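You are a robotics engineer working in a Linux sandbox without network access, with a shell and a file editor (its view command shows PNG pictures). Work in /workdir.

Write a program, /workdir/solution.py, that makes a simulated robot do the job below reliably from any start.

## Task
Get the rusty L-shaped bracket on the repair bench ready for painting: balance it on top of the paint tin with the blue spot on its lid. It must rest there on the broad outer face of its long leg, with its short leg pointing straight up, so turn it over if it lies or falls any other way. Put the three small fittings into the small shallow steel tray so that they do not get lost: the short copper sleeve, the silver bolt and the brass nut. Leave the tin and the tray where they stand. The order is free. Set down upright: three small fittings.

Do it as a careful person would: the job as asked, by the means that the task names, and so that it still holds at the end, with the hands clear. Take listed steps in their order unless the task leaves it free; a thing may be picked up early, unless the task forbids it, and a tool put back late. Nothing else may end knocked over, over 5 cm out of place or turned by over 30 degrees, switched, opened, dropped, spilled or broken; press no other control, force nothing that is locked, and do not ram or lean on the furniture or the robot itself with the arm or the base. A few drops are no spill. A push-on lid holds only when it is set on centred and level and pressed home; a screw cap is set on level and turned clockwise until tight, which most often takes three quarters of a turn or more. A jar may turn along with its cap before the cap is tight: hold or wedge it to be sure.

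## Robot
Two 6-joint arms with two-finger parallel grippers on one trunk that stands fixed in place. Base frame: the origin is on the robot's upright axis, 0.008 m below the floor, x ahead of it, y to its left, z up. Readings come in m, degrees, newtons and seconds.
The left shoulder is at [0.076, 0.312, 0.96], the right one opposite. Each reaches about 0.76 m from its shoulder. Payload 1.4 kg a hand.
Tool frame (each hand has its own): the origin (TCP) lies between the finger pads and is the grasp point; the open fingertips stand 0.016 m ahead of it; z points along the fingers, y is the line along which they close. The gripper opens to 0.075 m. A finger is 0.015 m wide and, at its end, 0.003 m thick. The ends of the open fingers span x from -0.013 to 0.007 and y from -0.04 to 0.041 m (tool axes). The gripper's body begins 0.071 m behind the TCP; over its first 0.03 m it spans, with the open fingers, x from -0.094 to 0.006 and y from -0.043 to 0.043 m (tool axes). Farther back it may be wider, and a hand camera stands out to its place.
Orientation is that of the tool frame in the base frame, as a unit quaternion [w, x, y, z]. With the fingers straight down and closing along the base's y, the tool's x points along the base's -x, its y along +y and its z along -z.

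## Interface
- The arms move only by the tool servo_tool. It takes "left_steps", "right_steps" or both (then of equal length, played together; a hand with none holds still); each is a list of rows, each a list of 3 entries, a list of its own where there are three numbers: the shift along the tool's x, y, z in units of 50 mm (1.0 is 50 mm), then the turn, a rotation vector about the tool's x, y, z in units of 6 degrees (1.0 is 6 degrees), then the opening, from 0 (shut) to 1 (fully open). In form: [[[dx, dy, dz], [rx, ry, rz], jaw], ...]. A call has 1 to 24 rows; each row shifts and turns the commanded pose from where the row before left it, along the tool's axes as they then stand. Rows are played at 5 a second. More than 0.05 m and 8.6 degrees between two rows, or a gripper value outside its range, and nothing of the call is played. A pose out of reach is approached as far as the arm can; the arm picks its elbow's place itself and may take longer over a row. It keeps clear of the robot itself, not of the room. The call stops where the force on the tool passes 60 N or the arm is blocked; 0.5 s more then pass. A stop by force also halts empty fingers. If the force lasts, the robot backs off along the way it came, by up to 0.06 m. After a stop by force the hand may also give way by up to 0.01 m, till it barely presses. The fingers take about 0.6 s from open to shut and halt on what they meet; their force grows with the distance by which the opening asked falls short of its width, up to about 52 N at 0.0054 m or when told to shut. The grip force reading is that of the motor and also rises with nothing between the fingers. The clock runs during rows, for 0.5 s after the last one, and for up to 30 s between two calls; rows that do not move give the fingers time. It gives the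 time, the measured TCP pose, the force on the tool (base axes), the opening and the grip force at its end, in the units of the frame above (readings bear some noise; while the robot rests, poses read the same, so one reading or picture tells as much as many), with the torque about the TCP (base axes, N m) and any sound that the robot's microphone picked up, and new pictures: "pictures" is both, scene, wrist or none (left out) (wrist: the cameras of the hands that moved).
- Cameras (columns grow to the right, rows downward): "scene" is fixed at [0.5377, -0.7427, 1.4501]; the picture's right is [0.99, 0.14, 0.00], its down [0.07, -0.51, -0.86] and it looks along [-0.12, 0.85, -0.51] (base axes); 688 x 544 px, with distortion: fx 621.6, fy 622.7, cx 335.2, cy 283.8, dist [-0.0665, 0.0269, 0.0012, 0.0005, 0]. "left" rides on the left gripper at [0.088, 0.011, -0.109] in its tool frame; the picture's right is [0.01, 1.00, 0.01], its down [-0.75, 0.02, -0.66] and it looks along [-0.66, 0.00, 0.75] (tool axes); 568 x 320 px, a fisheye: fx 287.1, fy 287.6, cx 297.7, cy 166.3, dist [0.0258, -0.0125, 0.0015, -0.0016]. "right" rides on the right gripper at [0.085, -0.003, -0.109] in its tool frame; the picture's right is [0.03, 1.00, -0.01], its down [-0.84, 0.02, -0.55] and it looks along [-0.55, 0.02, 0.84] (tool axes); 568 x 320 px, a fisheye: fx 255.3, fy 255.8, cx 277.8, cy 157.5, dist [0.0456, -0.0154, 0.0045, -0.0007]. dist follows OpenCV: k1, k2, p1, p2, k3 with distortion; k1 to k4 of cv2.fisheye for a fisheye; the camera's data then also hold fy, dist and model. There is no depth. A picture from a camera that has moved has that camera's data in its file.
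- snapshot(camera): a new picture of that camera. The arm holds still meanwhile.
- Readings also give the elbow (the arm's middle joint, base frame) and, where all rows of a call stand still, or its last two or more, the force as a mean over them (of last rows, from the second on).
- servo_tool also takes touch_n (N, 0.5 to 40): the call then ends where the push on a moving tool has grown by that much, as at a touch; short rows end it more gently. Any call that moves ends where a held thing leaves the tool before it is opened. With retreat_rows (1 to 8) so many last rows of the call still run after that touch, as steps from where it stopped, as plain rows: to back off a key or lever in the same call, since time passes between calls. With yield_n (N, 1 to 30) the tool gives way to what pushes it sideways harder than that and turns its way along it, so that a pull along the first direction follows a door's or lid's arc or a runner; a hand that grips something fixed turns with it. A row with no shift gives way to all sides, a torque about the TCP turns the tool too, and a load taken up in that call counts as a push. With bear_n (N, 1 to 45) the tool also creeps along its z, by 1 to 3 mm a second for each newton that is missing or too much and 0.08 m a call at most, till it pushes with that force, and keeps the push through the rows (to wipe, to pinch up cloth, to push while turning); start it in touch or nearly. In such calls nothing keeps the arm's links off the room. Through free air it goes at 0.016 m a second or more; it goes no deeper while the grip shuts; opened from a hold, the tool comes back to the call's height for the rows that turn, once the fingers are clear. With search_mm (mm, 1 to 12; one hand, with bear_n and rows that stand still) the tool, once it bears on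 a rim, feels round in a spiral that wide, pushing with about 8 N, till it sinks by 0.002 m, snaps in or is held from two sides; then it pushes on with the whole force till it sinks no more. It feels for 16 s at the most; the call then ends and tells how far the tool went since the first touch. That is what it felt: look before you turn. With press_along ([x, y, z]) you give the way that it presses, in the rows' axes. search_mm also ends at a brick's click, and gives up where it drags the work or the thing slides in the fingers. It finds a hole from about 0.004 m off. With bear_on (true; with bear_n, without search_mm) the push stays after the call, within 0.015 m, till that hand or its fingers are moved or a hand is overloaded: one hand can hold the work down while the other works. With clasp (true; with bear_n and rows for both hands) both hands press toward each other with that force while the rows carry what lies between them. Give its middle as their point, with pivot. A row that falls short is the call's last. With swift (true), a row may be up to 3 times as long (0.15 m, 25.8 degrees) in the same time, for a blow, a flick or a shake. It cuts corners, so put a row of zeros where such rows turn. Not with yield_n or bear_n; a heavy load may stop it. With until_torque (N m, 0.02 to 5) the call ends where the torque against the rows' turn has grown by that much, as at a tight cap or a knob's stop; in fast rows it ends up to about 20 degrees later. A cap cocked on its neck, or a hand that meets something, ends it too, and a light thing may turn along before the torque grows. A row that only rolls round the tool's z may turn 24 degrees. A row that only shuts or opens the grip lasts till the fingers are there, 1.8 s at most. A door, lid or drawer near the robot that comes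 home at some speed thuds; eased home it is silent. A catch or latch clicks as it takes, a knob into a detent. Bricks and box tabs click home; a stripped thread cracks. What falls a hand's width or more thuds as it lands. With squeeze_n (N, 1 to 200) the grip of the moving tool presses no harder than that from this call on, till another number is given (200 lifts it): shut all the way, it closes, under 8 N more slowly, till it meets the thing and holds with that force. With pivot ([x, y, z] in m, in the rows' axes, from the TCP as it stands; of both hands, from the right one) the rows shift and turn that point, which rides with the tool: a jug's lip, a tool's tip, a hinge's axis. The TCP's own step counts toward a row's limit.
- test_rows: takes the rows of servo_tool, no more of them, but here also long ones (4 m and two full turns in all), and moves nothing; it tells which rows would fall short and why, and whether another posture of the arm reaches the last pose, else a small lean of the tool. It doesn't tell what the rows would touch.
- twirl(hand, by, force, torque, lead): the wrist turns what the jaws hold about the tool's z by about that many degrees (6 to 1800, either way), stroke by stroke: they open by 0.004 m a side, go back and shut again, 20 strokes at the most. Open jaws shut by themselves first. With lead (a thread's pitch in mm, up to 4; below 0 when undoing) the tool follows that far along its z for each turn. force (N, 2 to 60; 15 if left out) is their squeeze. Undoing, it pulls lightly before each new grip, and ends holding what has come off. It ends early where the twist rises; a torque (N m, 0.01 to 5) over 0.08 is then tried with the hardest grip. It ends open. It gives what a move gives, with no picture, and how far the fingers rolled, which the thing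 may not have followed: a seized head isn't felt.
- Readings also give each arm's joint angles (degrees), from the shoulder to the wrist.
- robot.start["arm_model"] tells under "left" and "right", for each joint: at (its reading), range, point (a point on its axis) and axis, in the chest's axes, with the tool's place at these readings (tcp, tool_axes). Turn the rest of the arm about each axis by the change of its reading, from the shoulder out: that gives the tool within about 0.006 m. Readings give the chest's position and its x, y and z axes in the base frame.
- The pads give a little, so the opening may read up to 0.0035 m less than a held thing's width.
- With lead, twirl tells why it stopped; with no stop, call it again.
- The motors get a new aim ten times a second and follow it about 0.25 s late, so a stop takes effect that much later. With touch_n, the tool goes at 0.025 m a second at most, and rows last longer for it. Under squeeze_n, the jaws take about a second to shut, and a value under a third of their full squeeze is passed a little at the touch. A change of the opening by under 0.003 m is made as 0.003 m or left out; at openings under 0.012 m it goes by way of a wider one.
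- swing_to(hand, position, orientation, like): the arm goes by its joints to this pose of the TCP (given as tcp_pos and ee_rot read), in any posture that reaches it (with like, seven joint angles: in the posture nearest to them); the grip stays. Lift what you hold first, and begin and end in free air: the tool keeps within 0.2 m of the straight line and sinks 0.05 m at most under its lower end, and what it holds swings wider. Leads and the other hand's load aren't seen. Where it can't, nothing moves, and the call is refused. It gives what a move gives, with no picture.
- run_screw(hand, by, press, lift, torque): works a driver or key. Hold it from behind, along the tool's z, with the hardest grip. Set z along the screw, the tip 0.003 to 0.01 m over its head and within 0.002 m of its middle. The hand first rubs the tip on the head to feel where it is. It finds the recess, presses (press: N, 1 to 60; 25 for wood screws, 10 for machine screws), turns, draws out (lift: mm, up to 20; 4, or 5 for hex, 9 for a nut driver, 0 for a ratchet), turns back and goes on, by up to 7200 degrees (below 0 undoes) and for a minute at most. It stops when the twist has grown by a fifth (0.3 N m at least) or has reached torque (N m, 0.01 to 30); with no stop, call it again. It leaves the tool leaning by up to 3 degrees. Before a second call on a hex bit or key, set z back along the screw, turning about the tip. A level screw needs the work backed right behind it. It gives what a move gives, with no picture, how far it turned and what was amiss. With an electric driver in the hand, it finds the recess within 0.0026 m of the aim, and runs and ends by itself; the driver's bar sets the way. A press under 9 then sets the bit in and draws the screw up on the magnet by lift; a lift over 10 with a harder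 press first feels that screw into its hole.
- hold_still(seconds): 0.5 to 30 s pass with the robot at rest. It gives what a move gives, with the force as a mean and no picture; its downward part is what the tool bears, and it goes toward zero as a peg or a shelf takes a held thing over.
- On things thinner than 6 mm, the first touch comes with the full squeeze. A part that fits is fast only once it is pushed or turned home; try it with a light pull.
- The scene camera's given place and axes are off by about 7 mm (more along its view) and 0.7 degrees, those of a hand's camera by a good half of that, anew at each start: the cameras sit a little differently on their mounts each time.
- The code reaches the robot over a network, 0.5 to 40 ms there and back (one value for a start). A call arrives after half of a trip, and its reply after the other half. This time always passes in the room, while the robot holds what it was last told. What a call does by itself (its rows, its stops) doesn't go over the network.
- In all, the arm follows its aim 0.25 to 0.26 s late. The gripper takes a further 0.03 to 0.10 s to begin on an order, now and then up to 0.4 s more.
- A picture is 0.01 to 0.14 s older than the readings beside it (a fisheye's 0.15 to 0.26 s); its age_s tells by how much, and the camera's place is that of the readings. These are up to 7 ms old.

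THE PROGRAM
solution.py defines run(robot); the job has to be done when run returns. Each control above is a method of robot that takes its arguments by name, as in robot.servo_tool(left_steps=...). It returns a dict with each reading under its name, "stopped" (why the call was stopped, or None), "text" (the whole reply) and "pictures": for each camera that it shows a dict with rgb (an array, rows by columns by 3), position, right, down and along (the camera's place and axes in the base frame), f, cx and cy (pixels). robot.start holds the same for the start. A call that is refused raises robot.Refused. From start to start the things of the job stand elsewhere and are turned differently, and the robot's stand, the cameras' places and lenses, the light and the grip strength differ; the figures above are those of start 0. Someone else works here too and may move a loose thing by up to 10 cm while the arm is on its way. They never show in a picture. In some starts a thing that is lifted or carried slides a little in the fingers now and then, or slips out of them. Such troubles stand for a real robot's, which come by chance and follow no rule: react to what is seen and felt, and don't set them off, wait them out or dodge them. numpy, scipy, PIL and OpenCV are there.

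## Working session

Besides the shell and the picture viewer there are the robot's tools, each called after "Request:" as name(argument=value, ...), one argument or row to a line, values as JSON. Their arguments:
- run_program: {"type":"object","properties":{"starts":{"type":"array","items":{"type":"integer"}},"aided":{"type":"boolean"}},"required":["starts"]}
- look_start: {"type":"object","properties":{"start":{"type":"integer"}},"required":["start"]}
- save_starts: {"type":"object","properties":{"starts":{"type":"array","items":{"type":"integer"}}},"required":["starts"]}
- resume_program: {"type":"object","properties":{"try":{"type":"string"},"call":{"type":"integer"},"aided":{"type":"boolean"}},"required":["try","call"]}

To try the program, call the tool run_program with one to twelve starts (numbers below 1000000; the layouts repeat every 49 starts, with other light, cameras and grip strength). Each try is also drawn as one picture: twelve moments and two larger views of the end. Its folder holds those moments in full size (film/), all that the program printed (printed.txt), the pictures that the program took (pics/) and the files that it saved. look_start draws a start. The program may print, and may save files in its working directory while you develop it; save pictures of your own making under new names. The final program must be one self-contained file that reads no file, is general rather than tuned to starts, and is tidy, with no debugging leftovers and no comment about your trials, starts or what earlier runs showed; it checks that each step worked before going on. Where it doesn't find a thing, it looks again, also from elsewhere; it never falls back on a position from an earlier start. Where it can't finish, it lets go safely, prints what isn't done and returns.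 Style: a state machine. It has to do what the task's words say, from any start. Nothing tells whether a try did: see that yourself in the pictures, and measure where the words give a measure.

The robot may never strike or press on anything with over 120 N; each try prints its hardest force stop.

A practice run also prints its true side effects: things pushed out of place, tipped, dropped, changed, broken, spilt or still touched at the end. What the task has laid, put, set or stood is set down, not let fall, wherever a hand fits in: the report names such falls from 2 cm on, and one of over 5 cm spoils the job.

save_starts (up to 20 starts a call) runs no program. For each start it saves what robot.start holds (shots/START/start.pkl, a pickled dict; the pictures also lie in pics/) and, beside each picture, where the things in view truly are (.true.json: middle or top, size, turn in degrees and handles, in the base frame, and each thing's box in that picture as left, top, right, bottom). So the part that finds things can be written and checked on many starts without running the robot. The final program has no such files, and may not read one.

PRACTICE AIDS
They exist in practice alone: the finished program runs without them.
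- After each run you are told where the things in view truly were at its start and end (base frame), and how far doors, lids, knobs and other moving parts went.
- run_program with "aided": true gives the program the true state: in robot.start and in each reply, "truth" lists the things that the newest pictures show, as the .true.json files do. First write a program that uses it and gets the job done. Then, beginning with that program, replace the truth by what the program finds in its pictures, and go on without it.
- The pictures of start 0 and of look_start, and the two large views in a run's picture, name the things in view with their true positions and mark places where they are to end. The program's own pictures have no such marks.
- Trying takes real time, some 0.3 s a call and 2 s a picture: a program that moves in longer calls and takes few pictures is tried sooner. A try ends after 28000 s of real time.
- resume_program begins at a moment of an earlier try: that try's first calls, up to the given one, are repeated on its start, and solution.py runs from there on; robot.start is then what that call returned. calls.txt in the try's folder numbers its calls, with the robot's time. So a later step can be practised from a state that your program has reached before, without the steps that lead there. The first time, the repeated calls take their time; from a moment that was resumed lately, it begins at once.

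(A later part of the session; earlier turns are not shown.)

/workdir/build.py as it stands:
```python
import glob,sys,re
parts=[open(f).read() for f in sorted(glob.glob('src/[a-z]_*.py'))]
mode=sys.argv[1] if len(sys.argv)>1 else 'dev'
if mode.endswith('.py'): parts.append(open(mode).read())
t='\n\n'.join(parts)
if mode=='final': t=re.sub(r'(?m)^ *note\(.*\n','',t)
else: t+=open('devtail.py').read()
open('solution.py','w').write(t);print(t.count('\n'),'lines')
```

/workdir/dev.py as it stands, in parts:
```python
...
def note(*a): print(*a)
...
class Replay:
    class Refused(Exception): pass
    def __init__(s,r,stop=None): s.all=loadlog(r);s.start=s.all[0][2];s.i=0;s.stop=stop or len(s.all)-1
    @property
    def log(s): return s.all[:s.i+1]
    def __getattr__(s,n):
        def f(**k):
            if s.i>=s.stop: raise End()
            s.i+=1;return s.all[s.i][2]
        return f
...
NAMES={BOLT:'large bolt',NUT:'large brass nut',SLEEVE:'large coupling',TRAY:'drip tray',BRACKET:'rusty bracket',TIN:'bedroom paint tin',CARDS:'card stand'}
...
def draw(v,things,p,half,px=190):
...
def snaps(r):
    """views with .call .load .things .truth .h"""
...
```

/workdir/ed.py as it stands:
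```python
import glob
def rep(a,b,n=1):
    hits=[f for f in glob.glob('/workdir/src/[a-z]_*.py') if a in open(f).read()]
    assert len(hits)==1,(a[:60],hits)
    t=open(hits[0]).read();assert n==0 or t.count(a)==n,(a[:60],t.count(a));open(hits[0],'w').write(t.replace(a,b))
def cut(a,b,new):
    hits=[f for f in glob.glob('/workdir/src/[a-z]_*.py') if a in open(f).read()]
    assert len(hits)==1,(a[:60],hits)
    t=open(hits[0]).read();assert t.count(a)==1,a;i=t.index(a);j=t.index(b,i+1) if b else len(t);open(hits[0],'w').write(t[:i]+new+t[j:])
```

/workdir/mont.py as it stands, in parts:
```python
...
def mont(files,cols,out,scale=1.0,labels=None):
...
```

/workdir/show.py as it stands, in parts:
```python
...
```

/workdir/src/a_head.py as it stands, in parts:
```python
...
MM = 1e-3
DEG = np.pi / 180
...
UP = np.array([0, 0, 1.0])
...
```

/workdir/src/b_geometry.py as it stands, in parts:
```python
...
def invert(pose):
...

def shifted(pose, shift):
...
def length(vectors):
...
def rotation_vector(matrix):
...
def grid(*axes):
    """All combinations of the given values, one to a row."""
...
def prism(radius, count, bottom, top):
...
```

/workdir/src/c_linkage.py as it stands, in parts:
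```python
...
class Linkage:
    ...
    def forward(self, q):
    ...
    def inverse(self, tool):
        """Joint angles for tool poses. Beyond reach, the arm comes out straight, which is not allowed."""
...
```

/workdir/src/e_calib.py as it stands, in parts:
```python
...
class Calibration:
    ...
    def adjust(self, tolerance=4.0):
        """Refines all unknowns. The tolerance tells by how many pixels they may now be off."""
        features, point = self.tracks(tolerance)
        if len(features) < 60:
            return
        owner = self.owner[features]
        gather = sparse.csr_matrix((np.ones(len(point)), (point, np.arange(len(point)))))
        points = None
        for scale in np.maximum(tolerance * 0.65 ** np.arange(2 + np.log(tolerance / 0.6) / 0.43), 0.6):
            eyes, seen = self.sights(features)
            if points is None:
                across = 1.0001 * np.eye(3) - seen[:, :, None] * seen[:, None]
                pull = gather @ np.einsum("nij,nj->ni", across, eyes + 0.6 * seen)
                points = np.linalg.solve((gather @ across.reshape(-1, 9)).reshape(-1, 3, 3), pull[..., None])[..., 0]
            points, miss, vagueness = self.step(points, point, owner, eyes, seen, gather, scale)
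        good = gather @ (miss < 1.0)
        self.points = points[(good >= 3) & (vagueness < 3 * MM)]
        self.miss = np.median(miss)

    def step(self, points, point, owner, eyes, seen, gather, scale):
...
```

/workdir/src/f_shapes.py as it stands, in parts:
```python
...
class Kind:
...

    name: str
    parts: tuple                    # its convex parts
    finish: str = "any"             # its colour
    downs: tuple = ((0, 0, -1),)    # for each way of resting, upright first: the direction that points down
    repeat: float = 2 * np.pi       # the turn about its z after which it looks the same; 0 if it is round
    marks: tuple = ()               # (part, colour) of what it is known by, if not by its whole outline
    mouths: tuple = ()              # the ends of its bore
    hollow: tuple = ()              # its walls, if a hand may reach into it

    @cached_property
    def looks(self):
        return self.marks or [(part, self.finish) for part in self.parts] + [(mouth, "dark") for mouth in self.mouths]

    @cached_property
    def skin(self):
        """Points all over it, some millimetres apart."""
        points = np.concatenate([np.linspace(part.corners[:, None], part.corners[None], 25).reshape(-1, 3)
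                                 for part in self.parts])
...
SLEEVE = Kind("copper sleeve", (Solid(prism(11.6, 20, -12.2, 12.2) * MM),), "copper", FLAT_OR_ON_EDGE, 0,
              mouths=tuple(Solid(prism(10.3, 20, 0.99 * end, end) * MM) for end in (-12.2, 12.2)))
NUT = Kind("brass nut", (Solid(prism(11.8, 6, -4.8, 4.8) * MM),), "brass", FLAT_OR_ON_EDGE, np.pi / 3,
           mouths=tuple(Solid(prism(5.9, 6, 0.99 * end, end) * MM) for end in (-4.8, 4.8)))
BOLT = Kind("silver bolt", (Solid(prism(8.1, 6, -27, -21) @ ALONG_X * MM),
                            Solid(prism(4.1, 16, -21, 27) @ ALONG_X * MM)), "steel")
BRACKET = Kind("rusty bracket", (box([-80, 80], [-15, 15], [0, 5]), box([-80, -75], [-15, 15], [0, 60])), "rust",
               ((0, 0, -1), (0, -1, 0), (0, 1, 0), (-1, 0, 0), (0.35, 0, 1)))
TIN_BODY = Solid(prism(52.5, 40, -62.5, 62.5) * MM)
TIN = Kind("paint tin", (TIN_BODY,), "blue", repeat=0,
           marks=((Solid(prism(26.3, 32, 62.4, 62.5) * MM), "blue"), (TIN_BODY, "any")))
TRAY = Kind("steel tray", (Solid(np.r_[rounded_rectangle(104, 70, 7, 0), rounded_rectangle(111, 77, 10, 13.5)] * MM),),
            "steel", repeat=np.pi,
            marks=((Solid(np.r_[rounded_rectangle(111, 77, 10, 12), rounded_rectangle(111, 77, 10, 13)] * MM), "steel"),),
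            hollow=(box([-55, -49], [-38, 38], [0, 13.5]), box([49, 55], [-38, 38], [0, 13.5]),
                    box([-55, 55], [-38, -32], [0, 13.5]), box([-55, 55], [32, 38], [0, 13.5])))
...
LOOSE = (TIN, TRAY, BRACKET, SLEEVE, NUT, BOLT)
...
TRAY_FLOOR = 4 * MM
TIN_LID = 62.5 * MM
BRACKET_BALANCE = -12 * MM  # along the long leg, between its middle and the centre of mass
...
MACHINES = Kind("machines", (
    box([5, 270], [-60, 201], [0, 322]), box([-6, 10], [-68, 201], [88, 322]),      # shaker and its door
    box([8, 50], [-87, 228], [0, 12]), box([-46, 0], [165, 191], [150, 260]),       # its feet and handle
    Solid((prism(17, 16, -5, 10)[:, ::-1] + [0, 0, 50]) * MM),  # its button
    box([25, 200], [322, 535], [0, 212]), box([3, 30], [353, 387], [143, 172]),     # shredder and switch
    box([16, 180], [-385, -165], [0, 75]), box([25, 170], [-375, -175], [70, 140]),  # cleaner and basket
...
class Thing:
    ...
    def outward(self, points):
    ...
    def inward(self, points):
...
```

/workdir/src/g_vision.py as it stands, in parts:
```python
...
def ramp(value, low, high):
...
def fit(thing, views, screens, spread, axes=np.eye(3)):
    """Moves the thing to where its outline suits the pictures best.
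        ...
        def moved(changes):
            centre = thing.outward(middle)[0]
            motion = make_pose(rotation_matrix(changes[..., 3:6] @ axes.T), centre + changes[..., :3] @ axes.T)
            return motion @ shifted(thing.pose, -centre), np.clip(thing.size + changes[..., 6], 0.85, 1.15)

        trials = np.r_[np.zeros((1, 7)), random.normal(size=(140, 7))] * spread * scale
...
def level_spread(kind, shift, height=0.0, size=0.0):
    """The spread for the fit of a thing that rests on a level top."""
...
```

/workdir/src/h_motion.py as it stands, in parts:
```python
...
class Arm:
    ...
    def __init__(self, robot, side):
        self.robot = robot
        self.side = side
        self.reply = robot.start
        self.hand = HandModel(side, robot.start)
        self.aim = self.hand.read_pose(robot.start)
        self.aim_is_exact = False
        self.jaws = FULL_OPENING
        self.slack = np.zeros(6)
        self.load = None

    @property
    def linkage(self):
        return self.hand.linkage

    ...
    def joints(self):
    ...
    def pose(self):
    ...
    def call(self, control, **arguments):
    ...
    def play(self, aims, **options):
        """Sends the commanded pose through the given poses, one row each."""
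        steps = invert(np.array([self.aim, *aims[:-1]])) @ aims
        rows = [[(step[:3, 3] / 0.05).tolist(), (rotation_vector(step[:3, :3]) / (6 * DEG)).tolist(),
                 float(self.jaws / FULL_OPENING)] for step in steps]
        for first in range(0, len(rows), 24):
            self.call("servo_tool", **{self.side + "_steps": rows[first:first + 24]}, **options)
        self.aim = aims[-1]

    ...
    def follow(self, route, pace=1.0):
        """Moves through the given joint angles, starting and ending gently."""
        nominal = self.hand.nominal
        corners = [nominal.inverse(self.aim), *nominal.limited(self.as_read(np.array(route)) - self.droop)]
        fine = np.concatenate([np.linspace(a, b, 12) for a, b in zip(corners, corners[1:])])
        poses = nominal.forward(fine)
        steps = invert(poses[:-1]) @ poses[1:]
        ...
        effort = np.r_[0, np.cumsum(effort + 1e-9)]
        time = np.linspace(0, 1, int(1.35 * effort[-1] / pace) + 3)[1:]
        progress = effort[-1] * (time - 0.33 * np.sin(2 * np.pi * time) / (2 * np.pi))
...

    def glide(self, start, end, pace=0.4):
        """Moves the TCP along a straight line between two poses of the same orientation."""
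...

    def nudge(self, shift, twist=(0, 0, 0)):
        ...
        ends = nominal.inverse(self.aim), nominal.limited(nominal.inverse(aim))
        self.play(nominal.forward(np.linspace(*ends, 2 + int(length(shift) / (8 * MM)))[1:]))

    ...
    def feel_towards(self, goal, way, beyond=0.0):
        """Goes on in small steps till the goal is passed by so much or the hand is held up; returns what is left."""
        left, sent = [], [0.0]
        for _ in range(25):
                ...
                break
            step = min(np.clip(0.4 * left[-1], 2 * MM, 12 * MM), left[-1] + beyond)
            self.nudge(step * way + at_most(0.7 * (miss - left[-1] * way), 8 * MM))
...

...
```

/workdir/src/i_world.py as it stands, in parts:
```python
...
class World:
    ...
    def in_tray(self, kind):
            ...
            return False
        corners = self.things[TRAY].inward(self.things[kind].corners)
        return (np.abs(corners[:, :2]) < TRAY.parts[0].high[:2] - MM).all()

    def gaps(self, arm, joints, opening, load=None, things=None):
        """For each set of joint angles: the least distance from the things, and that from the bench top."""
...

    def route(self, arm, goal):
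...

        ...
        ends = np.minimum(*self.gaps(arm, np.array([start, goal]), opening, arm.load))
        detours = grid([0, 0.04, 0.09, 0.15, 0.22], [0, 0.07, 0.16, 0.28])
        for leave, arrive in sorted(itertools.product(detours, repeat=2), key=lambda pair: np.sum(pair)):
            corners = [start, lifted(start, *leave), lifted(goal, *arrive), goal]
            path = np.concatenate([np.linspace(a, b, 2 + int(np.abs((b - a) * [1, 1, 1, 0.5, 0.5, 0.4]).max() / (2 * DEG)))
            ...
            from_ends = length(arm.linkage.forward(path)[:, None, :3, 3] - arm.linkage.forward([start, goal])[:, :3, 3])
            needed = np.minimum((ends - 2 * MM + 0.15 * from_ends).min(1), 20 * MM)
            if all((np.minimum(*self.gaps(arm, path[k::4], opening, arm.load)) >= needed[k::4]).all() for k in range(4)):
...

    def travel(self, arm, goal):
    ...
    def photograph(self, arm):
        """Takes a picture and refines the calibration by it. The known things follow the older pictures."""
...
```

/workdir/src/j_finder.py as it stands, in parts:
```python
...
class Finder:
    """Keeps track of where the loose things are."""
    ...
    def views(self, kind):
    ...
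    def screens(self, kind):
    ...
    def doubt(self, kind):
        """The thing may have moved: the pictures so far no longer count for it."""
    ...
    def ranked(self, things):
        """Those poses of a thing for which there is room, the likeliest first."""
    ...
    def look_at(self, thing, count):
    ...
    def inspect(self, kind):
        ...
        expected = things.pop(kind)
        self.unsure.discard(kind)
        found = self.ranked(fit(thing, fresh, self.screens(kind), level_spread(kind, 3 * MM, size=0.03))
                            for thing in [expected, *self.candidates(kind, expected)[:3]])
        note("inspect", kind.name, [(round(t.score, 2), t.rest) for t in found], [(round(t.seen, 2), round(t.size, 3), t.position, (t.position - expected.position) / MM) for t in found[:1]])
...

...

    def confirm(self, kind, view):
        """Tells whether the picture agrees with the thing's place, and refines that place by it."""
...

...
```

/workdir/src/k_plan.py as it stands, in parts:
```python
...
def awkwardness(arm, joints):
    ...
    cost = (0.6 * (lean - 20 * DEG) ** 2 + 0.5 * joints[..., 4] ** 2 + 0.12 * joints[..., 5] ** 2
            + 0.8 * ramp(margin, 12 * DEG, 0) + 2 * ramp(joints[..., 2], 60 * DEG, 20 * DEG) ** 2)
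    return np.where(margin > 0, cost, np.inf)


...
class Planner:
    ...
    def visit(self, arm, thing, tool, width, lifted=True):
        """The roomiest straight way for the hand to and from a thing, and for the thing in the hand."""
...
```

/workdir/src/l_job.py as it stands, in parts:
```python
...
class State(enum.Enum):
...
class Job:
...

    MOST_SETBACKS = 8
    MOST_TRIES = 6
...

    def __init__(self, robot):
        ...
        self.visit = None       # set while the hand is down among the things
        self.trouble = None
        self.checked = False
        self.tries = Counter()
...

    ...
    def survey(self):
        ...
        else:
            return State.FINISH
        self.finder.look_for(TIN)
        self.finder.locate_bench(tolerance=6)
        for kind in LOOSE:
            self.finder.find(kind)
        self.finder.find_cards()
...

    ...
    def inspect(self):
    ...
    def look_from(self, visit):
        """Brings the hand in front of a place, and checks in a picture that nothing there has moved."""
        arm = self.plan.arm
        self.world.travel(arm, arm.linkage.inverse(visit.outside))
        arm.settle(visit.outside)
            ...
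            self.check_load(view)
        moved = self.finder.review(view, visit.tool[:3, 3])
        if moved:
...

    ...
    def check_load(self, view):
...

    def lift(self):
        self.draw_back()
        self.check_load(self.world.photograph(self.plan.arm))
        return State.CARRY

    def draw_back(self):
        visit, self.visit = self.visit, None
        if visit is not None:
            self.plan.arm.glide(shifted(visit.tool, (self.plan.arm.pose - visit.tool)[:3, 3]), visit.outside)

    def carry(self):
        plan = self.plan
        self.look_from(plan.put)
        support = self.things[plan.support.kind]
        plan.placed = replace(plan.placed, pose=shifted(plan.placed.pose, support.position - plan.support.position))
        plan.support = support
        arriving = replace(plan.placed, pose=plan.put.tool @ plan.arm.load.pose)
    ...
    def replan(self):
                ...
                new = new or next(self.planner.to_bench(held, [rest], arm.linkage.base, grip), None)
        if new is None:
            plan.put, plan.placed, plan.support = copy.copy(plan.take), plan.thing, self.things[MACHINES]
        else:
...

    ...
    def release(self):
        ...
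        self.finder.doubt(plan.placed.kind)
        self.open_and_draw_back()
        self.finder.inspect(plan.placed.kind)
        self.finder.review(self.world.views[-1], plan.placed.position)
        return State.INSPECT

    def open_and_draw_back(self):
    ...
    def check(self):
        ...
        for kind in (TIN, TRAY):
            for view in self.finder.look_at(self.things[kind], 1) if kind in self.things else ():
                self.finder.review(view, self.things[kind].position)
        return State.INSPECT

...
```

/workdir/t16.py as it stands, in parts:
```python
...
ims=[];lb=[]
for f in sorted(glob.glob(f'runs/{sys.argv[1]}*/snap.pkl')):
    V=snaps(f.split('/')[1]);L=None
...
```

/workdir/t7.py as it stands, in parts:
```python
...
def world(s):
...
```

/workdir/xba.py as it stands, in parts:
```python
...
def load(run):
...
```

View /workdir/v/a.png

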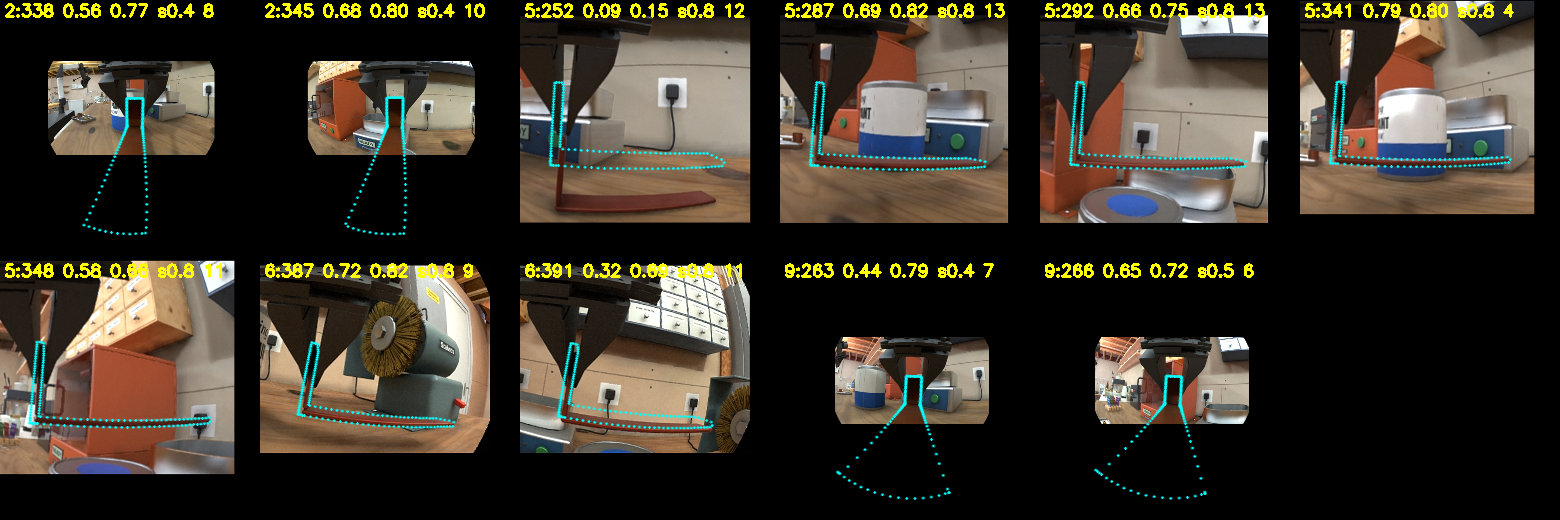

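```bash
cd /workdir && python show.py 015_start6 2 | sed -n 14,50p; python - <<'E'
from dev import *
for s in (2,3,5):
    V=snaps(f'015_start{s}');T=V[-1].truth
    print(T[NAMES[TIN]]['foot_top_z'],T[NAMES[BRACKET]]['foot_top_z'],T[NAMES[TRAY]]['foot_top_z'],T[NAMES[NUT]]['foot_top_z'],T[NAMES[BOLT]])
V=snaps('015_start6');ims=[];lb=[]
for v in V:
    if 150<v.call<195 and BOLT in v.things:
        ims.append(draw(v,[v.things[k] for k in (BOLT,TRAY)],v.things[TRAY].position,.075,300));lb.append(str(v.call))
mont(ims,5,'v/a.png',1,lb)
E
```

```text
[87] inspect nut [0.84,0,0.83,0,0.83,0,0.81,0] [1.0,1.0,[0.576,0.15,0.913],[0.242,-0.039,-0]]
[93] inspect bolt [0.56,0,0.55,0,0.51,0,0.45,0] [1.0,0.89,[0.688,-0.045,0.915],[1.2,-1.1,0]]
[93] plan bolt 0 tray right 11.0 w 48 [[21,63,34,31,-6,-5],74,0.0,[34,29,89,29,43,46],58,0.0]
[101] confirm bolt 0.39 0.56 1.0 [-1.1 2.8 0]
[103] arrived 33.8 [4.5 3.4 -33.3] [-0.275 -0.122 -0.118]
[103] TROUBLE the hand was held up on its way to the bolt
[110] inspect bolt [0.56,0,0.54,0,0.5,0,0.49,0] [1.0,0.876,[0.69,-0.045,0.915],[2.5,-2.3,0]]
[110] plan bolt 0 tray right 11.1 w 47 [[21,60,40,26,-6,-4],73,0.0,[35,29,91,26,45,46],57,0.0]
[117] confirm bolt 0.39 0.56 1.0 [-3.2 -3.1 0]
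[119] arrived 29.3 [3.1 0.401 -29.4] [0.151 -0.427 0.076]
[119] TROUBLE the hand was held up on its way to the bolt
[125] inspect bolt [0.43,0,0.42,0,0.39,0,0.35,0] [1.0,0.888,[0.69,-0.047,0.916],[1.9,1.5,0]]
[125] plan bolt 0 tray right 11.2 w 48 [[20,61,39,27,-9,-6],74,0.0,[35,28,90,27,44,46],58,0.0]
[129] confirm bolt 0.35 0.43 1.0 [-2.6 -2.2 0]
[137] arrived -1.9 [-0.529 0.045 1.8] [0.264 -0.131 -0.019]
[138] shut 0.0533 0.048 29.6
[140] in hand bolt 0.27 0.24 0.81 [2.9 1.5 -3.9] [-1.1 -0.894 -1.4]
[146] in hand bolt 0.53 0.69 0.72 [2.8 -0.477 -12.8] [-1.1 -1.6 -0.823]
[146] confirm tray 0.76 0.85 1.0 [3.1 1.2 0]
[146] replan False machines 0
[153] in hand bolt 0.25 0.42 0.7 [5.1 -1.9 1.3] [-0.265 -9.9 -0.423]
[153] replan False machines 0
[160] in hand bolt 0.23 0.44 0.71 [5.5 -1.5 0.651] [-0.303 -13.6 -0.647]
[160] replan False machines 0
[166] in hand bolt 0.21 0.44 0.71 [5.1 -1.8 1.2] [-0.155 -11.6 -0.406]
[166] replan False machines 0
[170] in hand bolt 0.23 0.45 0.72 [4.4 -1.3 2.4] [-1.2 -18.1 -0.324]
[178] down 7.7 [2.5 1.2 -7.1] [-0.9,-0.7,0.3]
[185] inspect bolt [0.51,0,0.51,0,0.5,0,0.45,0] [1.0,0.896,[0.69,-0.038,0.917],[2.1,11.0,0]]
[185] confirm bolt 0.53 0.51 1.0 [-0.97 0.744 0]
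[185] plan bolt 0 tray right 12.4 w 48 [[22,63,35,28,-5,-3],74,0.0,[35,29,90,27,44,46],58,0.0]
[193] confirm bolt 0.39 0.51 1.0 [-0.939 -3.2 0]
[200] arrived 0.5 [0.349 0.491 -0.387] [-0.213 -0.15 -0.16]
[201] shut 0.0533 0.0484 30.2
[203] in hand bolt 0.27 0.32 0.75 [6.3 -0.26 -5.7] [-1.3 14.6 0.91]
[207] in hand bolt 0.45 0.48 0.9 [-1.3 -2.7 6.3] [-1.9 -22.0 -0.814]
[207] confirm tray 0.8 0.85 1.0 [5.4 -2.0 0]
[0.893, 1.015] [1.015, 1.075] [0.893, 0.906] [0.897, 0.907] {'name': 'large bolt', 'centre': [0.366, -0.096, 0.903], 'size': [0.054, 0.017, 0.015], 'yaw': 74.0, 'tilt': 4, 'foot_top_z': [0.894, 0.912]}Traceback (most recent call last):
  File "<stdin>", line 3, in <module>
  File "/workdir/dev.py", line 118, in snaps
    for s in pickle.load(open(f'/workdir/runs/{r}/snap.pkl','rb')):
                         ~~~~^^^^^^^^^^^^^^^^^^^^^^^^^^^^^^^^^^^^
FileNotFoundError: [Errno 2] No such file or directory: '/workdir/runs/015_start3/snap.pkl'
```

View /workdir/v/a.png

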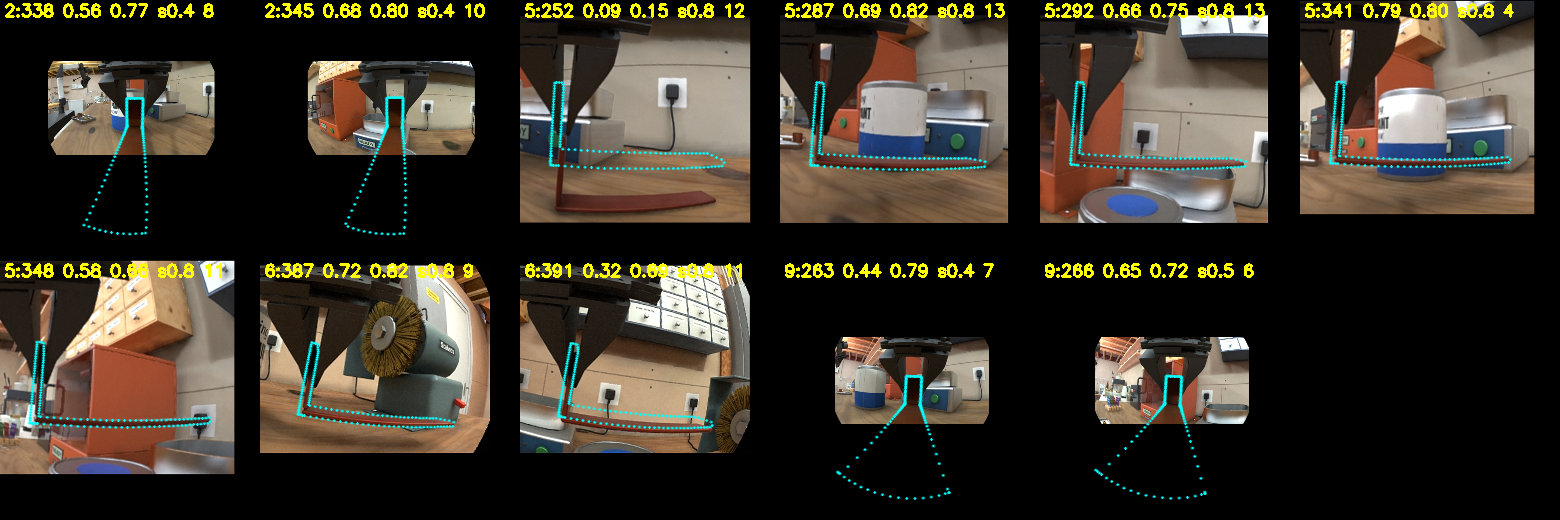

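```bash
cd /workdir && python show.py 015_start6 2 | sed -n 51,66p; python - <<'E'
from dev import *
V=snaps('015_start6');ims=[];lb=[]
for v in V:
    if 210<v.call<265 and BOLT in v.things:
        ims.append(draw(v,[v.things[k] for k in (BOLT,TRAY)],v.things[TRAY].position,.075,300));lb.append(str(v.call))
mont(ims[:5],5,'v/a.png',1,lb)
E
```

```text
[219] down 1.6 [0.023 0.267 -1.5] [-2.2,0.0,2.7]
[227] inspect bolt [0.47,0,0.43,0,0.42,0,0.41,0] [1.0,0.996,[0.526,-0.113,0.921],[-1.6,-2.2,0.732]]
[227] confirm tray 0.8 0.85 0.67 [-5.5 2.3 0]
[227] confirm bolt 0.47 0.47 1.0 [5.4 -1.1 0]
[227] plan nut 0 tray right 7.7 w 23 [[39,68,26,34,-13,-10],49,0.0,[37,29,88,30,46,49],33,0.0]
[235] confirm sleeve 0.72 0.73 0.66 [-0.579 -0.561 0]
[235] confirm nut 0.77 0.84 1.0 [-1.1 -2.0 0]
[242] arrived -0.9 [-0.08 0.791 1.4] [-0.28 -0.545 -0.455]
[243] shut 0.0187 0.0234 30.0
[245] in hand nut 0.79 0.79 0.4 [0.786 2.7 0.809] [1.0 1.8 1.9]
[253] in hand nut 0.77 0.81 0.42 [-3.2 -0.812 7.5] [0.495 2.3 0.162]
[253] confirm tray 0.79 0.85 0.97 [0.851 -0.134 0]
[253] confirm sleeve 0.75 0.73 0.41 [4. 1.9 0]
[253] confirm bolt 0.6 0.47 1.0 [6.1 -2.0 0]
[265] down 0.4 [-1.1 -0.873 -0.421] [0.4,0.8,1.9]
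[272] inspect nut [0.71,0,0.71,0,0.7,0,0.69,0] [1.0,1.0,[0.515,-0.092,0.918],[3.4,-1.3,-0.12]]
```

View /workdir/v/a.png

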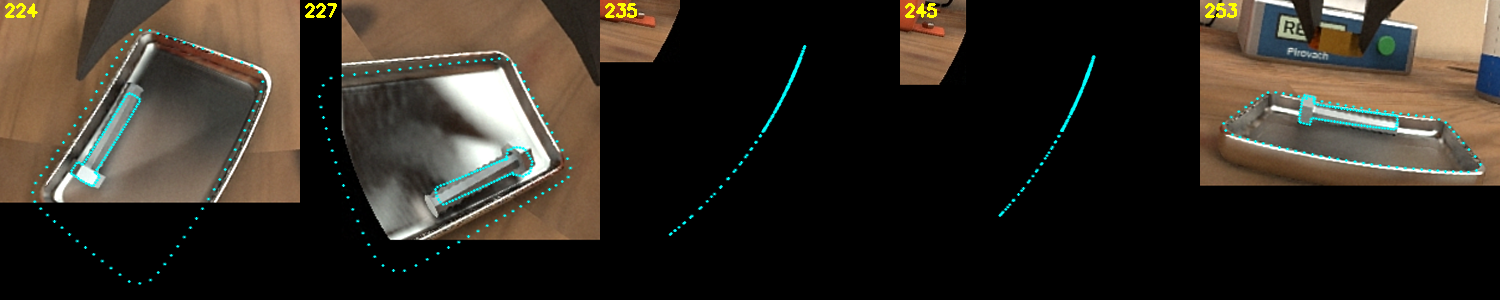

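```bash
cd /workdir && cat > te.py <<'E'
from ed import *
# sizes
rep('''    hollow: tuple = ()              # its walls, if a hand may reach into it
''','''    hollow: tuple = ()              # its walls, if a hand may reach into it
    varies: float = 0.02            # by what share its size may differ
''')
rep('''for end in (-12.2, 12.2)))''','''for end in (-12.2, 12.2)), varies=0.13)''')
rep('''for end in (-4.8, 4.8)))''','''for end in (-4.8, 4.8)), varies=0.13)''')
rep('''"steel", repeat=np.pi,''','''"steel", repeat=np.pi, varies=0.06,''')
rep('prism(52.5, 40, -62.5, 62.5)','prism(53, 40, -61, 61)')
rep('prism(26.3, 32, 62.4, 62.5)','prism(26.5, 32, 60.9, 61)')
rep('TIN_LID = 62.5','TIN_LID = 61')
rep('''            return motion @ shifted(thing.pose, -centre), np.clip(thing.size + changes[..., 6], 0.85, 1.15)
''','''            sizes = np.clip(thing.size + changes[..., 6], 1 - thing.kind.varies, 1 + thing.kind.varies)
            return motion @ shifted(thing.pose, -centre), sizes
''')
cut('''    @property
    def tilt(self):''','''    @property
    def corners(self):
        return self.outward''','')
rep('''        self.miss = np.median(miss)
''','')
# motion
cut('''        time = np.linspace(0, 1, int(1.35''','''    def glide''','''        calls = int(effort[-1] / pace / 20) + 1
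        rows = np.arange(int(effort[-1] / pace / calls) + 5)
        speed = np.tile(np.minimum(np.minimum(rows, rows[::-1]) + 1, 5), calls)
        progress = effort[-1] * np.cumsum(speed) / speed.sum()
        for aims in np.split(nominal.forward(np.stack([np.interp(progress, effort, q) for q in fine.T], -1)), calls):
            self.play(aims)

''')
rep('''        for first in range(0, len(rows), 24):
            self.call("servo_tool", **{self.side + "_steps": rows[first:first + 24]}, **options)
''','''        self.call("servo_tool", **{self.side + "_steps": rows}, **options)
''')
rep('''np.linspace(*ends, 2 + int(length(shift) / (8 * MM)))''','''np.linspace(*ends, min(2 + int(length(shift) / (3 * MM)), 20))''')
cut('''        left, sent = [], [0.0]''','''            step = min(np.clip(0.4''','''        left, lag, sent = [], [], [0.0]
        for _ in range(30):
            miss = (goal - self.pose)[:3, 3]
            left.append(miss @ way)
            lag.append((self.linkage.forward(self.unhindered) - self.pose)[:3, 3] @ way)
            in_vain, most_lag = np.array([1.5, 4] if left[-1] < 3 * MM else [5.5, 7]) * MM
            since = np.flatnonzero(sent[-1] - np.array(sent) >= in_vain)
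            stalled = len(since) > 0 and left[since[-1]] - left[-1] < 0.6 * MM and lag[-1] > most_lag
            if stalled or lag[-1] - max(lag[0], 0) > 14 * MM or left[-1] + beyond < 0.5 * MM:
                break
''')
rep('''        self.load = None

    @property
    def linkage''','''        self.load = None
        self.mishaps = []   # the joint angles at which steps have failed

    @property
    def linkage''')
rep('''            + 0.8 * ramp(margin, 12 * DEG, 0) + 2 * ramp(joints[..., 2], 60 * DEG, 20 * DEG) ** 2)
''','''            + 0.8 * ramp(margin, 12 * DEG, 0) + 2 * ramp(joints[..., 2], 60 * DEG, 20 * DEG) ** 2
            + sum(3 * ramp(length(joints - mishap), 30 * DEG, 0) for mishap in arm.mishaps))
''')
# route
cut('''        detours = grid([0, 0.04''','''            corners = [start, lifted''','''        detours = sorted(itertools.product(grid([0, 0.04, 0.09, 0.15, 0.22], [0, 0.07, 0.16, 0.28]), repeat=2), key=np.sum)
        for clearance, (leave, arrive) in itertools.product((20 * MM, 8 * MM), detours):
''')
rep('''0.15 * from_ends).min(1), 20 * MM)''','''clearance * from_ends / 0.13).min(1), clearance)''')
cut('''        corners = self.things[TRAY].inward(self.things[kind].corners)''','''    def gaps''','''        return (np.abs(self.things[TRAY].inward(self.things[kind].position)[:2]) < TRAY.parts[0].high[:2] - 2 * MM).all()

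''')
# finder
rep('''        self.unsure.discard(kind)
        found = self.ranked(fit''','''        self.unsure.discard(kind)
        self.review(fresh, expected.position)
        found = self.ranked(fit''')
cut('''    def confirm(self, kind, view):''',None,'''    def confirm(self, kind, views):
        """Tells whether the pictures agree with the thing's place, and refines that place by them."""
        expected = self.world.things[kind]
        thing = fit(expected, views, self.screens(kind), level_spread(kind, 2.5 * MM) * [1, 1, 1, 1, 1, 0.3, 1])
        note("confirm", kind.name, round(thing.score, 2), round(expected.score, 2), round(thing.seen, 2), (thing.position - expected.position) / MM)
        shift = thing.position - expected.position
        if thing.seen < 0.4:
            return True
        if thing.score < 0.85 * self.CONVINCING[kind] or length(shift) > 6 * MM + 0.07 * kind.radius:
            looked_into = kind in self.alarms and length(self.alarms[kind] - expected.position) < 5 * MM
            self.alarms[kind] = expected.position
            return looked_into
        if thing.seen > 0.6 and thing.score > 0.5 and length(views[0].eye - thing.position) < 0.25:
            self.world.things[kind] = replace(expected, pose=shifted(expected.pose, 0.7 * shift))
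        return True

    def review(self, views, place):
        """Checks the things round a place in the newest pictures; returns those that seem to have moved."""
        known = [self.world.things[kind] for kind in LOOSE if kind in self.world.things and kind not in self.unsure]
        moved = [thing.kind for thing in known if length(thing.position - place) < 0.16 and not self.confirm(thing.kind, views)]
        for kind in moved:
            self.doubt(kind)
        return moved

    def in_hand(self, arm, view):
        """The thing in the fingers: as it was taken, unless the picture clearly shows that it has slid."""
        spread = np.array([4 * MM, MM, 4 * MM, DEG, 12 * DEG, DEG, 0])
        axes, radius = view.tool[:3, :3], arm.load.kind.radius
        expected = replace(arm.load, pose=view.tool @ arm.load.pose)
        steady = fit(expected, [view], [], 0.15 * spread, axes)
        slid = max((fit(replace(expected, pose=shifted(expected.pose, -share * radius * UP)), [view], [], spread, axes)
                    for share in (0, 0.1, 0.2, 0.3)), key=lambda thing: thing.score)
        note("in hand", arm.load.kind.name, round(steady.score, 2), round(slid.score, 2), round(slid.seen, 2), (slid.position - expected.position) @ view.tool[:3, :3] / MM, rotation_vector(slid.pose[:3, :3] @ expected.pose[:3, :3].T) @ view.tool[:3, :3] / DEG)
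        if slid.score > max(steady.score + 0.2, 0.6) and length(slid.corners - expected.corners).max() > 4 * MM + 0.08 * radius:
            return replace(slid, pose=invert(view.tool) @ slid.pose)
        return arm.load
''')
rep('''        moved = self.finder.review(view, visit.tool[:3, 3])''','''        moved = self.finder.review([view], visit.tool[:3, 3])''')
rep('''        self.finder.inspect(plan.placed.kind)
        self.finder.review(self.world.views[-1], plan.placed.position)
''','')
rep('''            for view in self.finder.look_at(self.things[kind], 1) if kind in self.things else ():
                self.finder.review(view, self.things[kind].position)
''','''            if kind in self.things:
                self.finder.review(self.finder.look_at(self.things[kind], 1), self.things[kind].position)
''')
rep('''        arm = self.plan.arm
        self.world.travel(arm, arm.linkage.inverse(visit.outside))''','''        arm, self.target = self.plan.arm, visit.tool
        self.world.travel(arm, arm.linkage.inverse(visit.outside))''')
rep('''        self.trouble = None
''','''        self.target = None      # the pose that the hand is making for
        self.trouble = None
''')
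rep('''            return State.FINISH
        if self.plan is not None and self.plan.arm.load''','''            return State.FINISH
        if self.target is not None:
            self.plan.arm.mishaps.append(self.plan.arm.linkage.inverse(self.target))
            self.target = None
        if self.plan is not None and self.plan.arm.load''')
rep('''        self.open_and_draw_back()
        return State.INSPECT

    def open_and''','''        self.open_and_draw_back()
        self.target = None
        return State.INSPECT

    def open_and''')
cut('''    def lift(self):''','''    def draw_back''','''    def lift(self):
        """A thing that slides far on the way up is put back, to be taken anew."""
        arm = self.plan.arm
        taken = arm.load
        self.draw_back()
        self.check_load(self.world.photograph(arm))
        if length((arm.load.pose @ invert(taken.pose))[:3, 3]) > 12 * MM:
            self.replans = self.MOST_REPLANS
            self.turn_back()
        return State.CARRY

    def turn_back(self):
        plan = self.plan
        plan.put, plan.placed, plan.support = copy.copy(plan.take), plan.thing, self.things[MACHINES]

''')
rep('''        if new is None:
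            plan.put, plan.placed, plan.support = copy.copy(plan.take), plan.thing, self.things[MACHINES]''','''        if new is None:
            self.turn_back()''')
E
python te.py && python build.py dev && cat > t17.py <<'E'
from dev import *
import types
for f in sorted(glob.glob(f'runs/{sys.argv[1]}*/snap.pkl')):
    V=snaps(f.split('/')[1]);L=None;o=[]
    for v in V:
        if not v.load: L=None;continue
        k=v.load.kind
        if L is None: L=invert(v.tool)@v.load.pose
        a=types.SimpleNamespace(load=replace(v.load,pose=L,size=np.clip(v.load.size,1-k.varies,1+k.varies)))
        import dev;N=[];dev.note=lambda *x:N.append(x)
        r=Finder.in_hand(None,a,v)
        if r is not a.load: print(f.split('/')[1],v.call,*N[0][1:],length((r.pose@invert(L))[:3,3])/MM)
E
time python t17.py 015; cat t7.py
```

```text
2089 lines
015_start2 101 silver bolt 0.34 0.67 0.39 [ 6.043 -0.336 -7.887] [ 0.856 -4.703 -1.639] 10.873534756318925
015_start2 106 silver bolt 0.38 0.65 0.38 [ 6.177 -0.323 -8.294] [ 0.826 -4.795 -1.453] 11.293250916487082
015_start2 111 silver bolt 0.36 0.64 0.39 [ 6.07  -0.468 -7.744] [ 1.961 -4.624 -1.949] 10.76141893480836
015_start2 115 silver bolt 0.34 0.66 0.39 [ 5.673 -0.412 -7.156] [ 1.804 -4.596 -1.989] 10.050375005505051
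015_start5 252 rusty bracket 0.07 0.79 0.97 [28.222 -2.583 25.657] [-0.34   3.776 -0.237] 37.88738947397426
015_start6 207 silver bolt 0.45 0.68 0.75 [0.349 0.123 4.063] [  0.911 -21.358   3.396] 5.617314382117501
015_start6 391 rusty bracket 0.36 0.81 0.82 [ 9.745 -1.002  6.603] [ 1.257 17.399  0.937] 17.41610914937126
from dev import *
import xtruth
class Mock:
    def __init__(s,k): s.start=pickle.load(open(f'shots/{k}/start.pkl','rb'))
def alltruth(s):
    T=truth(s)
    for k in (s+49,):
        if k<60: T={**xtruth.truth(k),**T}
    for f in glob.glob(f'runs/011_start{s}'): T={**truths(loadlog(f[5:])),**T}
    return T
def world(s):
    T=alltruth(s);b=xtruth.benchframe(T)
    if b is None: return None
    W=World(Mock(s));W.calibration.height=b[0][2];W.things[MACHINES]=Thing(MACHINES,make_pose(b[1],b[0]))
    for a in W.arms:
        P=a.linkage.forward(W.home(a));a.reply=dict(a.reply,**{a.side+'_tcp_pos':P[:3,3],a.side+'_ee_rot':np.roll(Rotation.from_matrix(P[:3,:3]).as_quat(),1)})
    for k,n in NAMES.items():
        if n in T: W.things[k]=Thing(k,make_pose(turn(Z,(T[n]['yaw']+30*(k is NUT))*DEG),T[n]['centre'][:2]+[W.height])@k.rests[0])
    return W
def desc(t):
    f=lambda v:'p%.0f s%.0f o%.0f'%(np.arccos(-v.tool[2,2])/DEG*np.sign(-v.tool[2,0]+1e-9),np.arcsin(v.tool[2,1])/DEG,(v.opening-t.width)*1e3)
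    return f'{t.thing.kind.name.split()[1][:3]}{t.thing.rest}{t.arm.side[0].upper()} w{t.width*1e3:.0f} {f(t.take)}/{(t.put.opening-t.width)*1e3:.0f}'
def solve(W,todo):
    P=Planner(W);o=[]
    for it in range(9):
        if not todo: break
        t=P.next_transfer([W.things[k] for k in todo])
        if t is None: break
        n=2 if t.dragged else int(t.support.kind is MACHINES);k=t.thing.kind;W.things[k]=t.placed;o.append(['','STOP ','DRAG '][n]+desc(t)+' c%.1f'%t.cost)
        if n==0: todo.remove(k)
    return ' | '.join(o)+(' FAIL %s'%[k.name for k in todo] if todo else '')
def one(s):
    W=world(s)
    if W is None or TRAY not in W.things: return f'{s} -'
    t0=time.time();o=solve(W,[k for k in (*FITTINGS,BRACKET) if k in W.things]);return f'{s} %.0fs '%(time.time()-t0)+o
if __name__=='__main__':
    import multiprocessing as mp
    for o in mp.Pool(2).imap(one,list(map(int,sys.argv[1:])) or range(49)): print(o,flush=True)
real	0m11.979s
user	0m11.472s
sys	0m0.492s
```

```bash
cd /workdir && cat > te.py <<'E'
from ed import *
rep('''        spread = np.array([4 * MM, MM, 4 * MM, DEG, 12 * DEG, DEG, 0])
''','''        give = np.array([MM, MM, MM, 2 * DEG, 2 * DEG, 2 * DEG, 0])
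        slide = give * [4, 1, 4, 1, 6, 1, 1]
''')
rep('''[], 0.15 * spread, axes)''','''[], give, axes)''')
rep('''[view], [], spread, axes)''','''[view], [], slide, axes)''')
rep('MOST_SETBACKS = 8','MOST_SETBACKS = 12')
E
python te.py && python build.py dev && python t17.py 015 && grep -h "shut" runs/015*/notes.txt | awk '$4<0.0095 && $4>0.006' && python t7.py 2>&1 | cut -c1-200
```

```text
2090 lines
015_start2 101 silver bolt 0.42 0.65 0.38 [ 6.36  -0.089 -8.093] [ 1.945 -4.123 -2.709] 11.132327271881556
015_start2 106 silver bolt 0.42 0.65 0.38 [ 6.215 -0.092 -7.894] [ 2.115 -4.125 -2.806] 10.888952610687
015_start2 111 silver bolt 0.41 0.62 0.39 [ 6.019  0.006 -7.667] [ 2.321 -4.876 -3.659] 10.75718350593228
015_start2 115 silver bolt 0.38 0.65 0.39 [ 6.072  0.028 -7.943] [ 2.877 -4.704 -3.738] 10.976758731177554
015_start5 252 rusty bracket 0.12 0.84 0.96 [28.871 -2.576 23.409] [-1.905  4.435 -0.808] 35.988646390919634
015_start6 391 rusty bracket 0.37 0.8 0.82 [8.247 0.244 8.987] [-0.482 15.08   0.119] 16.067589506576866
015_start6 396 rusty bracket 0.43 0.82 0.81 [ 5.432 -0.198  8.58 ] [0.571 3.866 0.569] 11.529984615346482
[87] shut 0.0086 0.0081 43.7
[149] shut 0.0086 0.0074 43.9
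[211] shut 0.0086 0.0082 44.2
[105] shut 0.0086 0.0083 32.2
[97] shut 0.009 0.0074 34.7
[97] shut 0.008 0.0078 38.0
[97] shut 0.0081 0.0075 39.8
[139] shut 0.0085 0.0078 40.4
Still running in the background as job /tmp/bash_jobs.1000/458ba75d02b8 (pid 5255).
```

```bash
cd /workdir && tail -n 49 /tmp/bash_jobs.1000/458ba75d02b8/stdout | grep -E "FAIL|DRAG|STOP| -$" | cut -c1-260; cat > te.py <<'E'
from ed import *
rep('prism(8.1, 6, -27, -21)','prism(8.4, 6, -27, -21)')
rep('prism(4.1, 16, -21, 27)','prism(4.4, 16, -21, 27)')
E
python te.py && python build.py dev
```

```text
8 42s nut0R w20 p4 s0 o26/26 c3.5 | sle0R w23 p50 s0 o16/16 c3.7 | bra0R w30 p48 s0 o26/26 c5.3 | STOP bol0R w54 p52 s0 o10/21 c5.8 | bol0R w8 p20 s-16 o26/16 c5.3
11 -
14 44s nut0L w20 p40 s0 o26/26 c3.6 | bra0R w5 p36 s0 o26/26 c0.5 | DRAG bol0L w15 p-29 s-24 o26/26 c2.6 | bol0L w8 p25 s16 o26/16 c6.9 | DRAG sle0L w33 p63 s36 o26/26 c4.1 | sle0L w23 p52 s0 o26/16 c
15 44s nut0L w20 p16 s0 o26/26 c3.9 | sle0L w23 p44 s0 o26/10 c3.5 | bra0R w30 p46 s0 o26/26 c5.3 | DRAG bol0R w17 p51 s12 o26/26 c4.5 | bol0R w8 p36 s0 o26/16 c3.8
16 48s bol0L w8 p49 s8 o26/26 c7.8 | nut0R w22 p46 s0 o26/10 c4.5 | sle0L w23 p54 s0 o26/26 c3.4 FAIL ['rusty bracket']
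17 -
19 33s nut0L w20 p48 s0 o26/10 c8.5 | sle0L w23 p60 s0 o26/26 c9.2 | bra0R w5 p68 s0 o26/26 c2.5 | DRAG bol0L w15 p57 s-36 o26/26 c3.6 | bol0L w8 p46 s0 o26/26 c2.2
20 -
22 -
28 36s nut0L w20 p16 s0 o26/26 c3.8 | sle0L w23 p48 s0 o26/26 c4.4 | bra0R w5 p54 s0 o26/26 c0.7 | DRAG bol0L w16 p63 s-42 o26/26 c7.6 | bol0R w8 p52 s-8 o26/16 c5.5
32 24s bol0L w8 p56 s-16 o26/16 c12.4 | nut0L w22 p50 s0 o26/10 c4.4 | sle0L w23 p58 s0 o26/16 c5.7 | DRAG bra0R w30 p50 s0 o26/16 c7.3 | STOP bra0R w30 p56 s0 o26/26 c8.6 | bra0R w5 p60 s0 o26/26 c0.
33 42s bol0L w54 p40 s0 o21/10 c8.9 | nut0L w20 p46 s0 o26/16 c2.7 | sle0L w23 p32 s0 o26/16 c2.5 | DRAG bra0R w30 p52 s0 o26/26 c5.6 | bra0R w30 p62 s0 o26/26 c7.4
35 41s nut0L w20 p8 s0 o26/26 c3.6 | sle0L w23 p40 s0 o26/16 c3.4 | bra0R w5 p46 s0 o26/26 c0.5 | DRAG bol0L w15 p59 s36 o26/26 c5.7 | bol0L w8 p36 s0 o26/16 c3.5
36 -
40 35s nut0L w20 p40 s0 o26/26 c3.5 | bra0R w30 p64 s0 o26/26 c10.8 | DRAG bol0L w8 p63 s48 o26/26 c6.1 | bol0L w8 p50 s16 o26/10 c8.6 | DRAG sle0L w33 p68 s36 o26/16 c14.4 | sle0L w23 p44 s0 o26/16 c
44 44s bol0L w8 p44 s0 o26/26 c7.0 | nut0L w20 p32 s0 o26/10 c3.0 | sle0L w23 p46 s0 o26/16 c2.1 FAIL ['rusty bracket']
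45 -
47 -
2090 lines
```

```bash
cd /workdir && cat > t18.py <<'E'
"""top view of layouts"""
from t7 import *
def top(W,px=500):
    im=np.full((px*3//5,px,3),255,np.uint8);sc=px/1.7
    f=lambda P:np.c_[px/2-P[:,1]*sc,px*3//5-10-P[:,0]*sc].astype(np.int32)
    for k,t in W.things.items():
        for p in k.parts:
            if p.low[2]<.35: cv2.polylines(im,[cv2.convexHull(f(t.outward(p.corners)))],1,{BRACKET:(0,0,200),TIN:(200,0,0),MACHINES:(150,150,150)}.get(k,(0,120,0)),1,cv2.LINE_AA)
    for a in W.arms:
        c=tuple(f(a.linkage.base[None])[0].tolist());cv2.circle(im,c,4,0,-1);cv2.circle(im,c,int(.69*sc),(200,200,200),1)
    return im
if __name__=='__main__':
    S=list(map(int,sys.argv[1:]));mont([top(world(s),750) for s in S],2,'v/a.png',1,list(map(str,S)))
E
python t18.py 16 44 32 33
```

```text
(no output)
```

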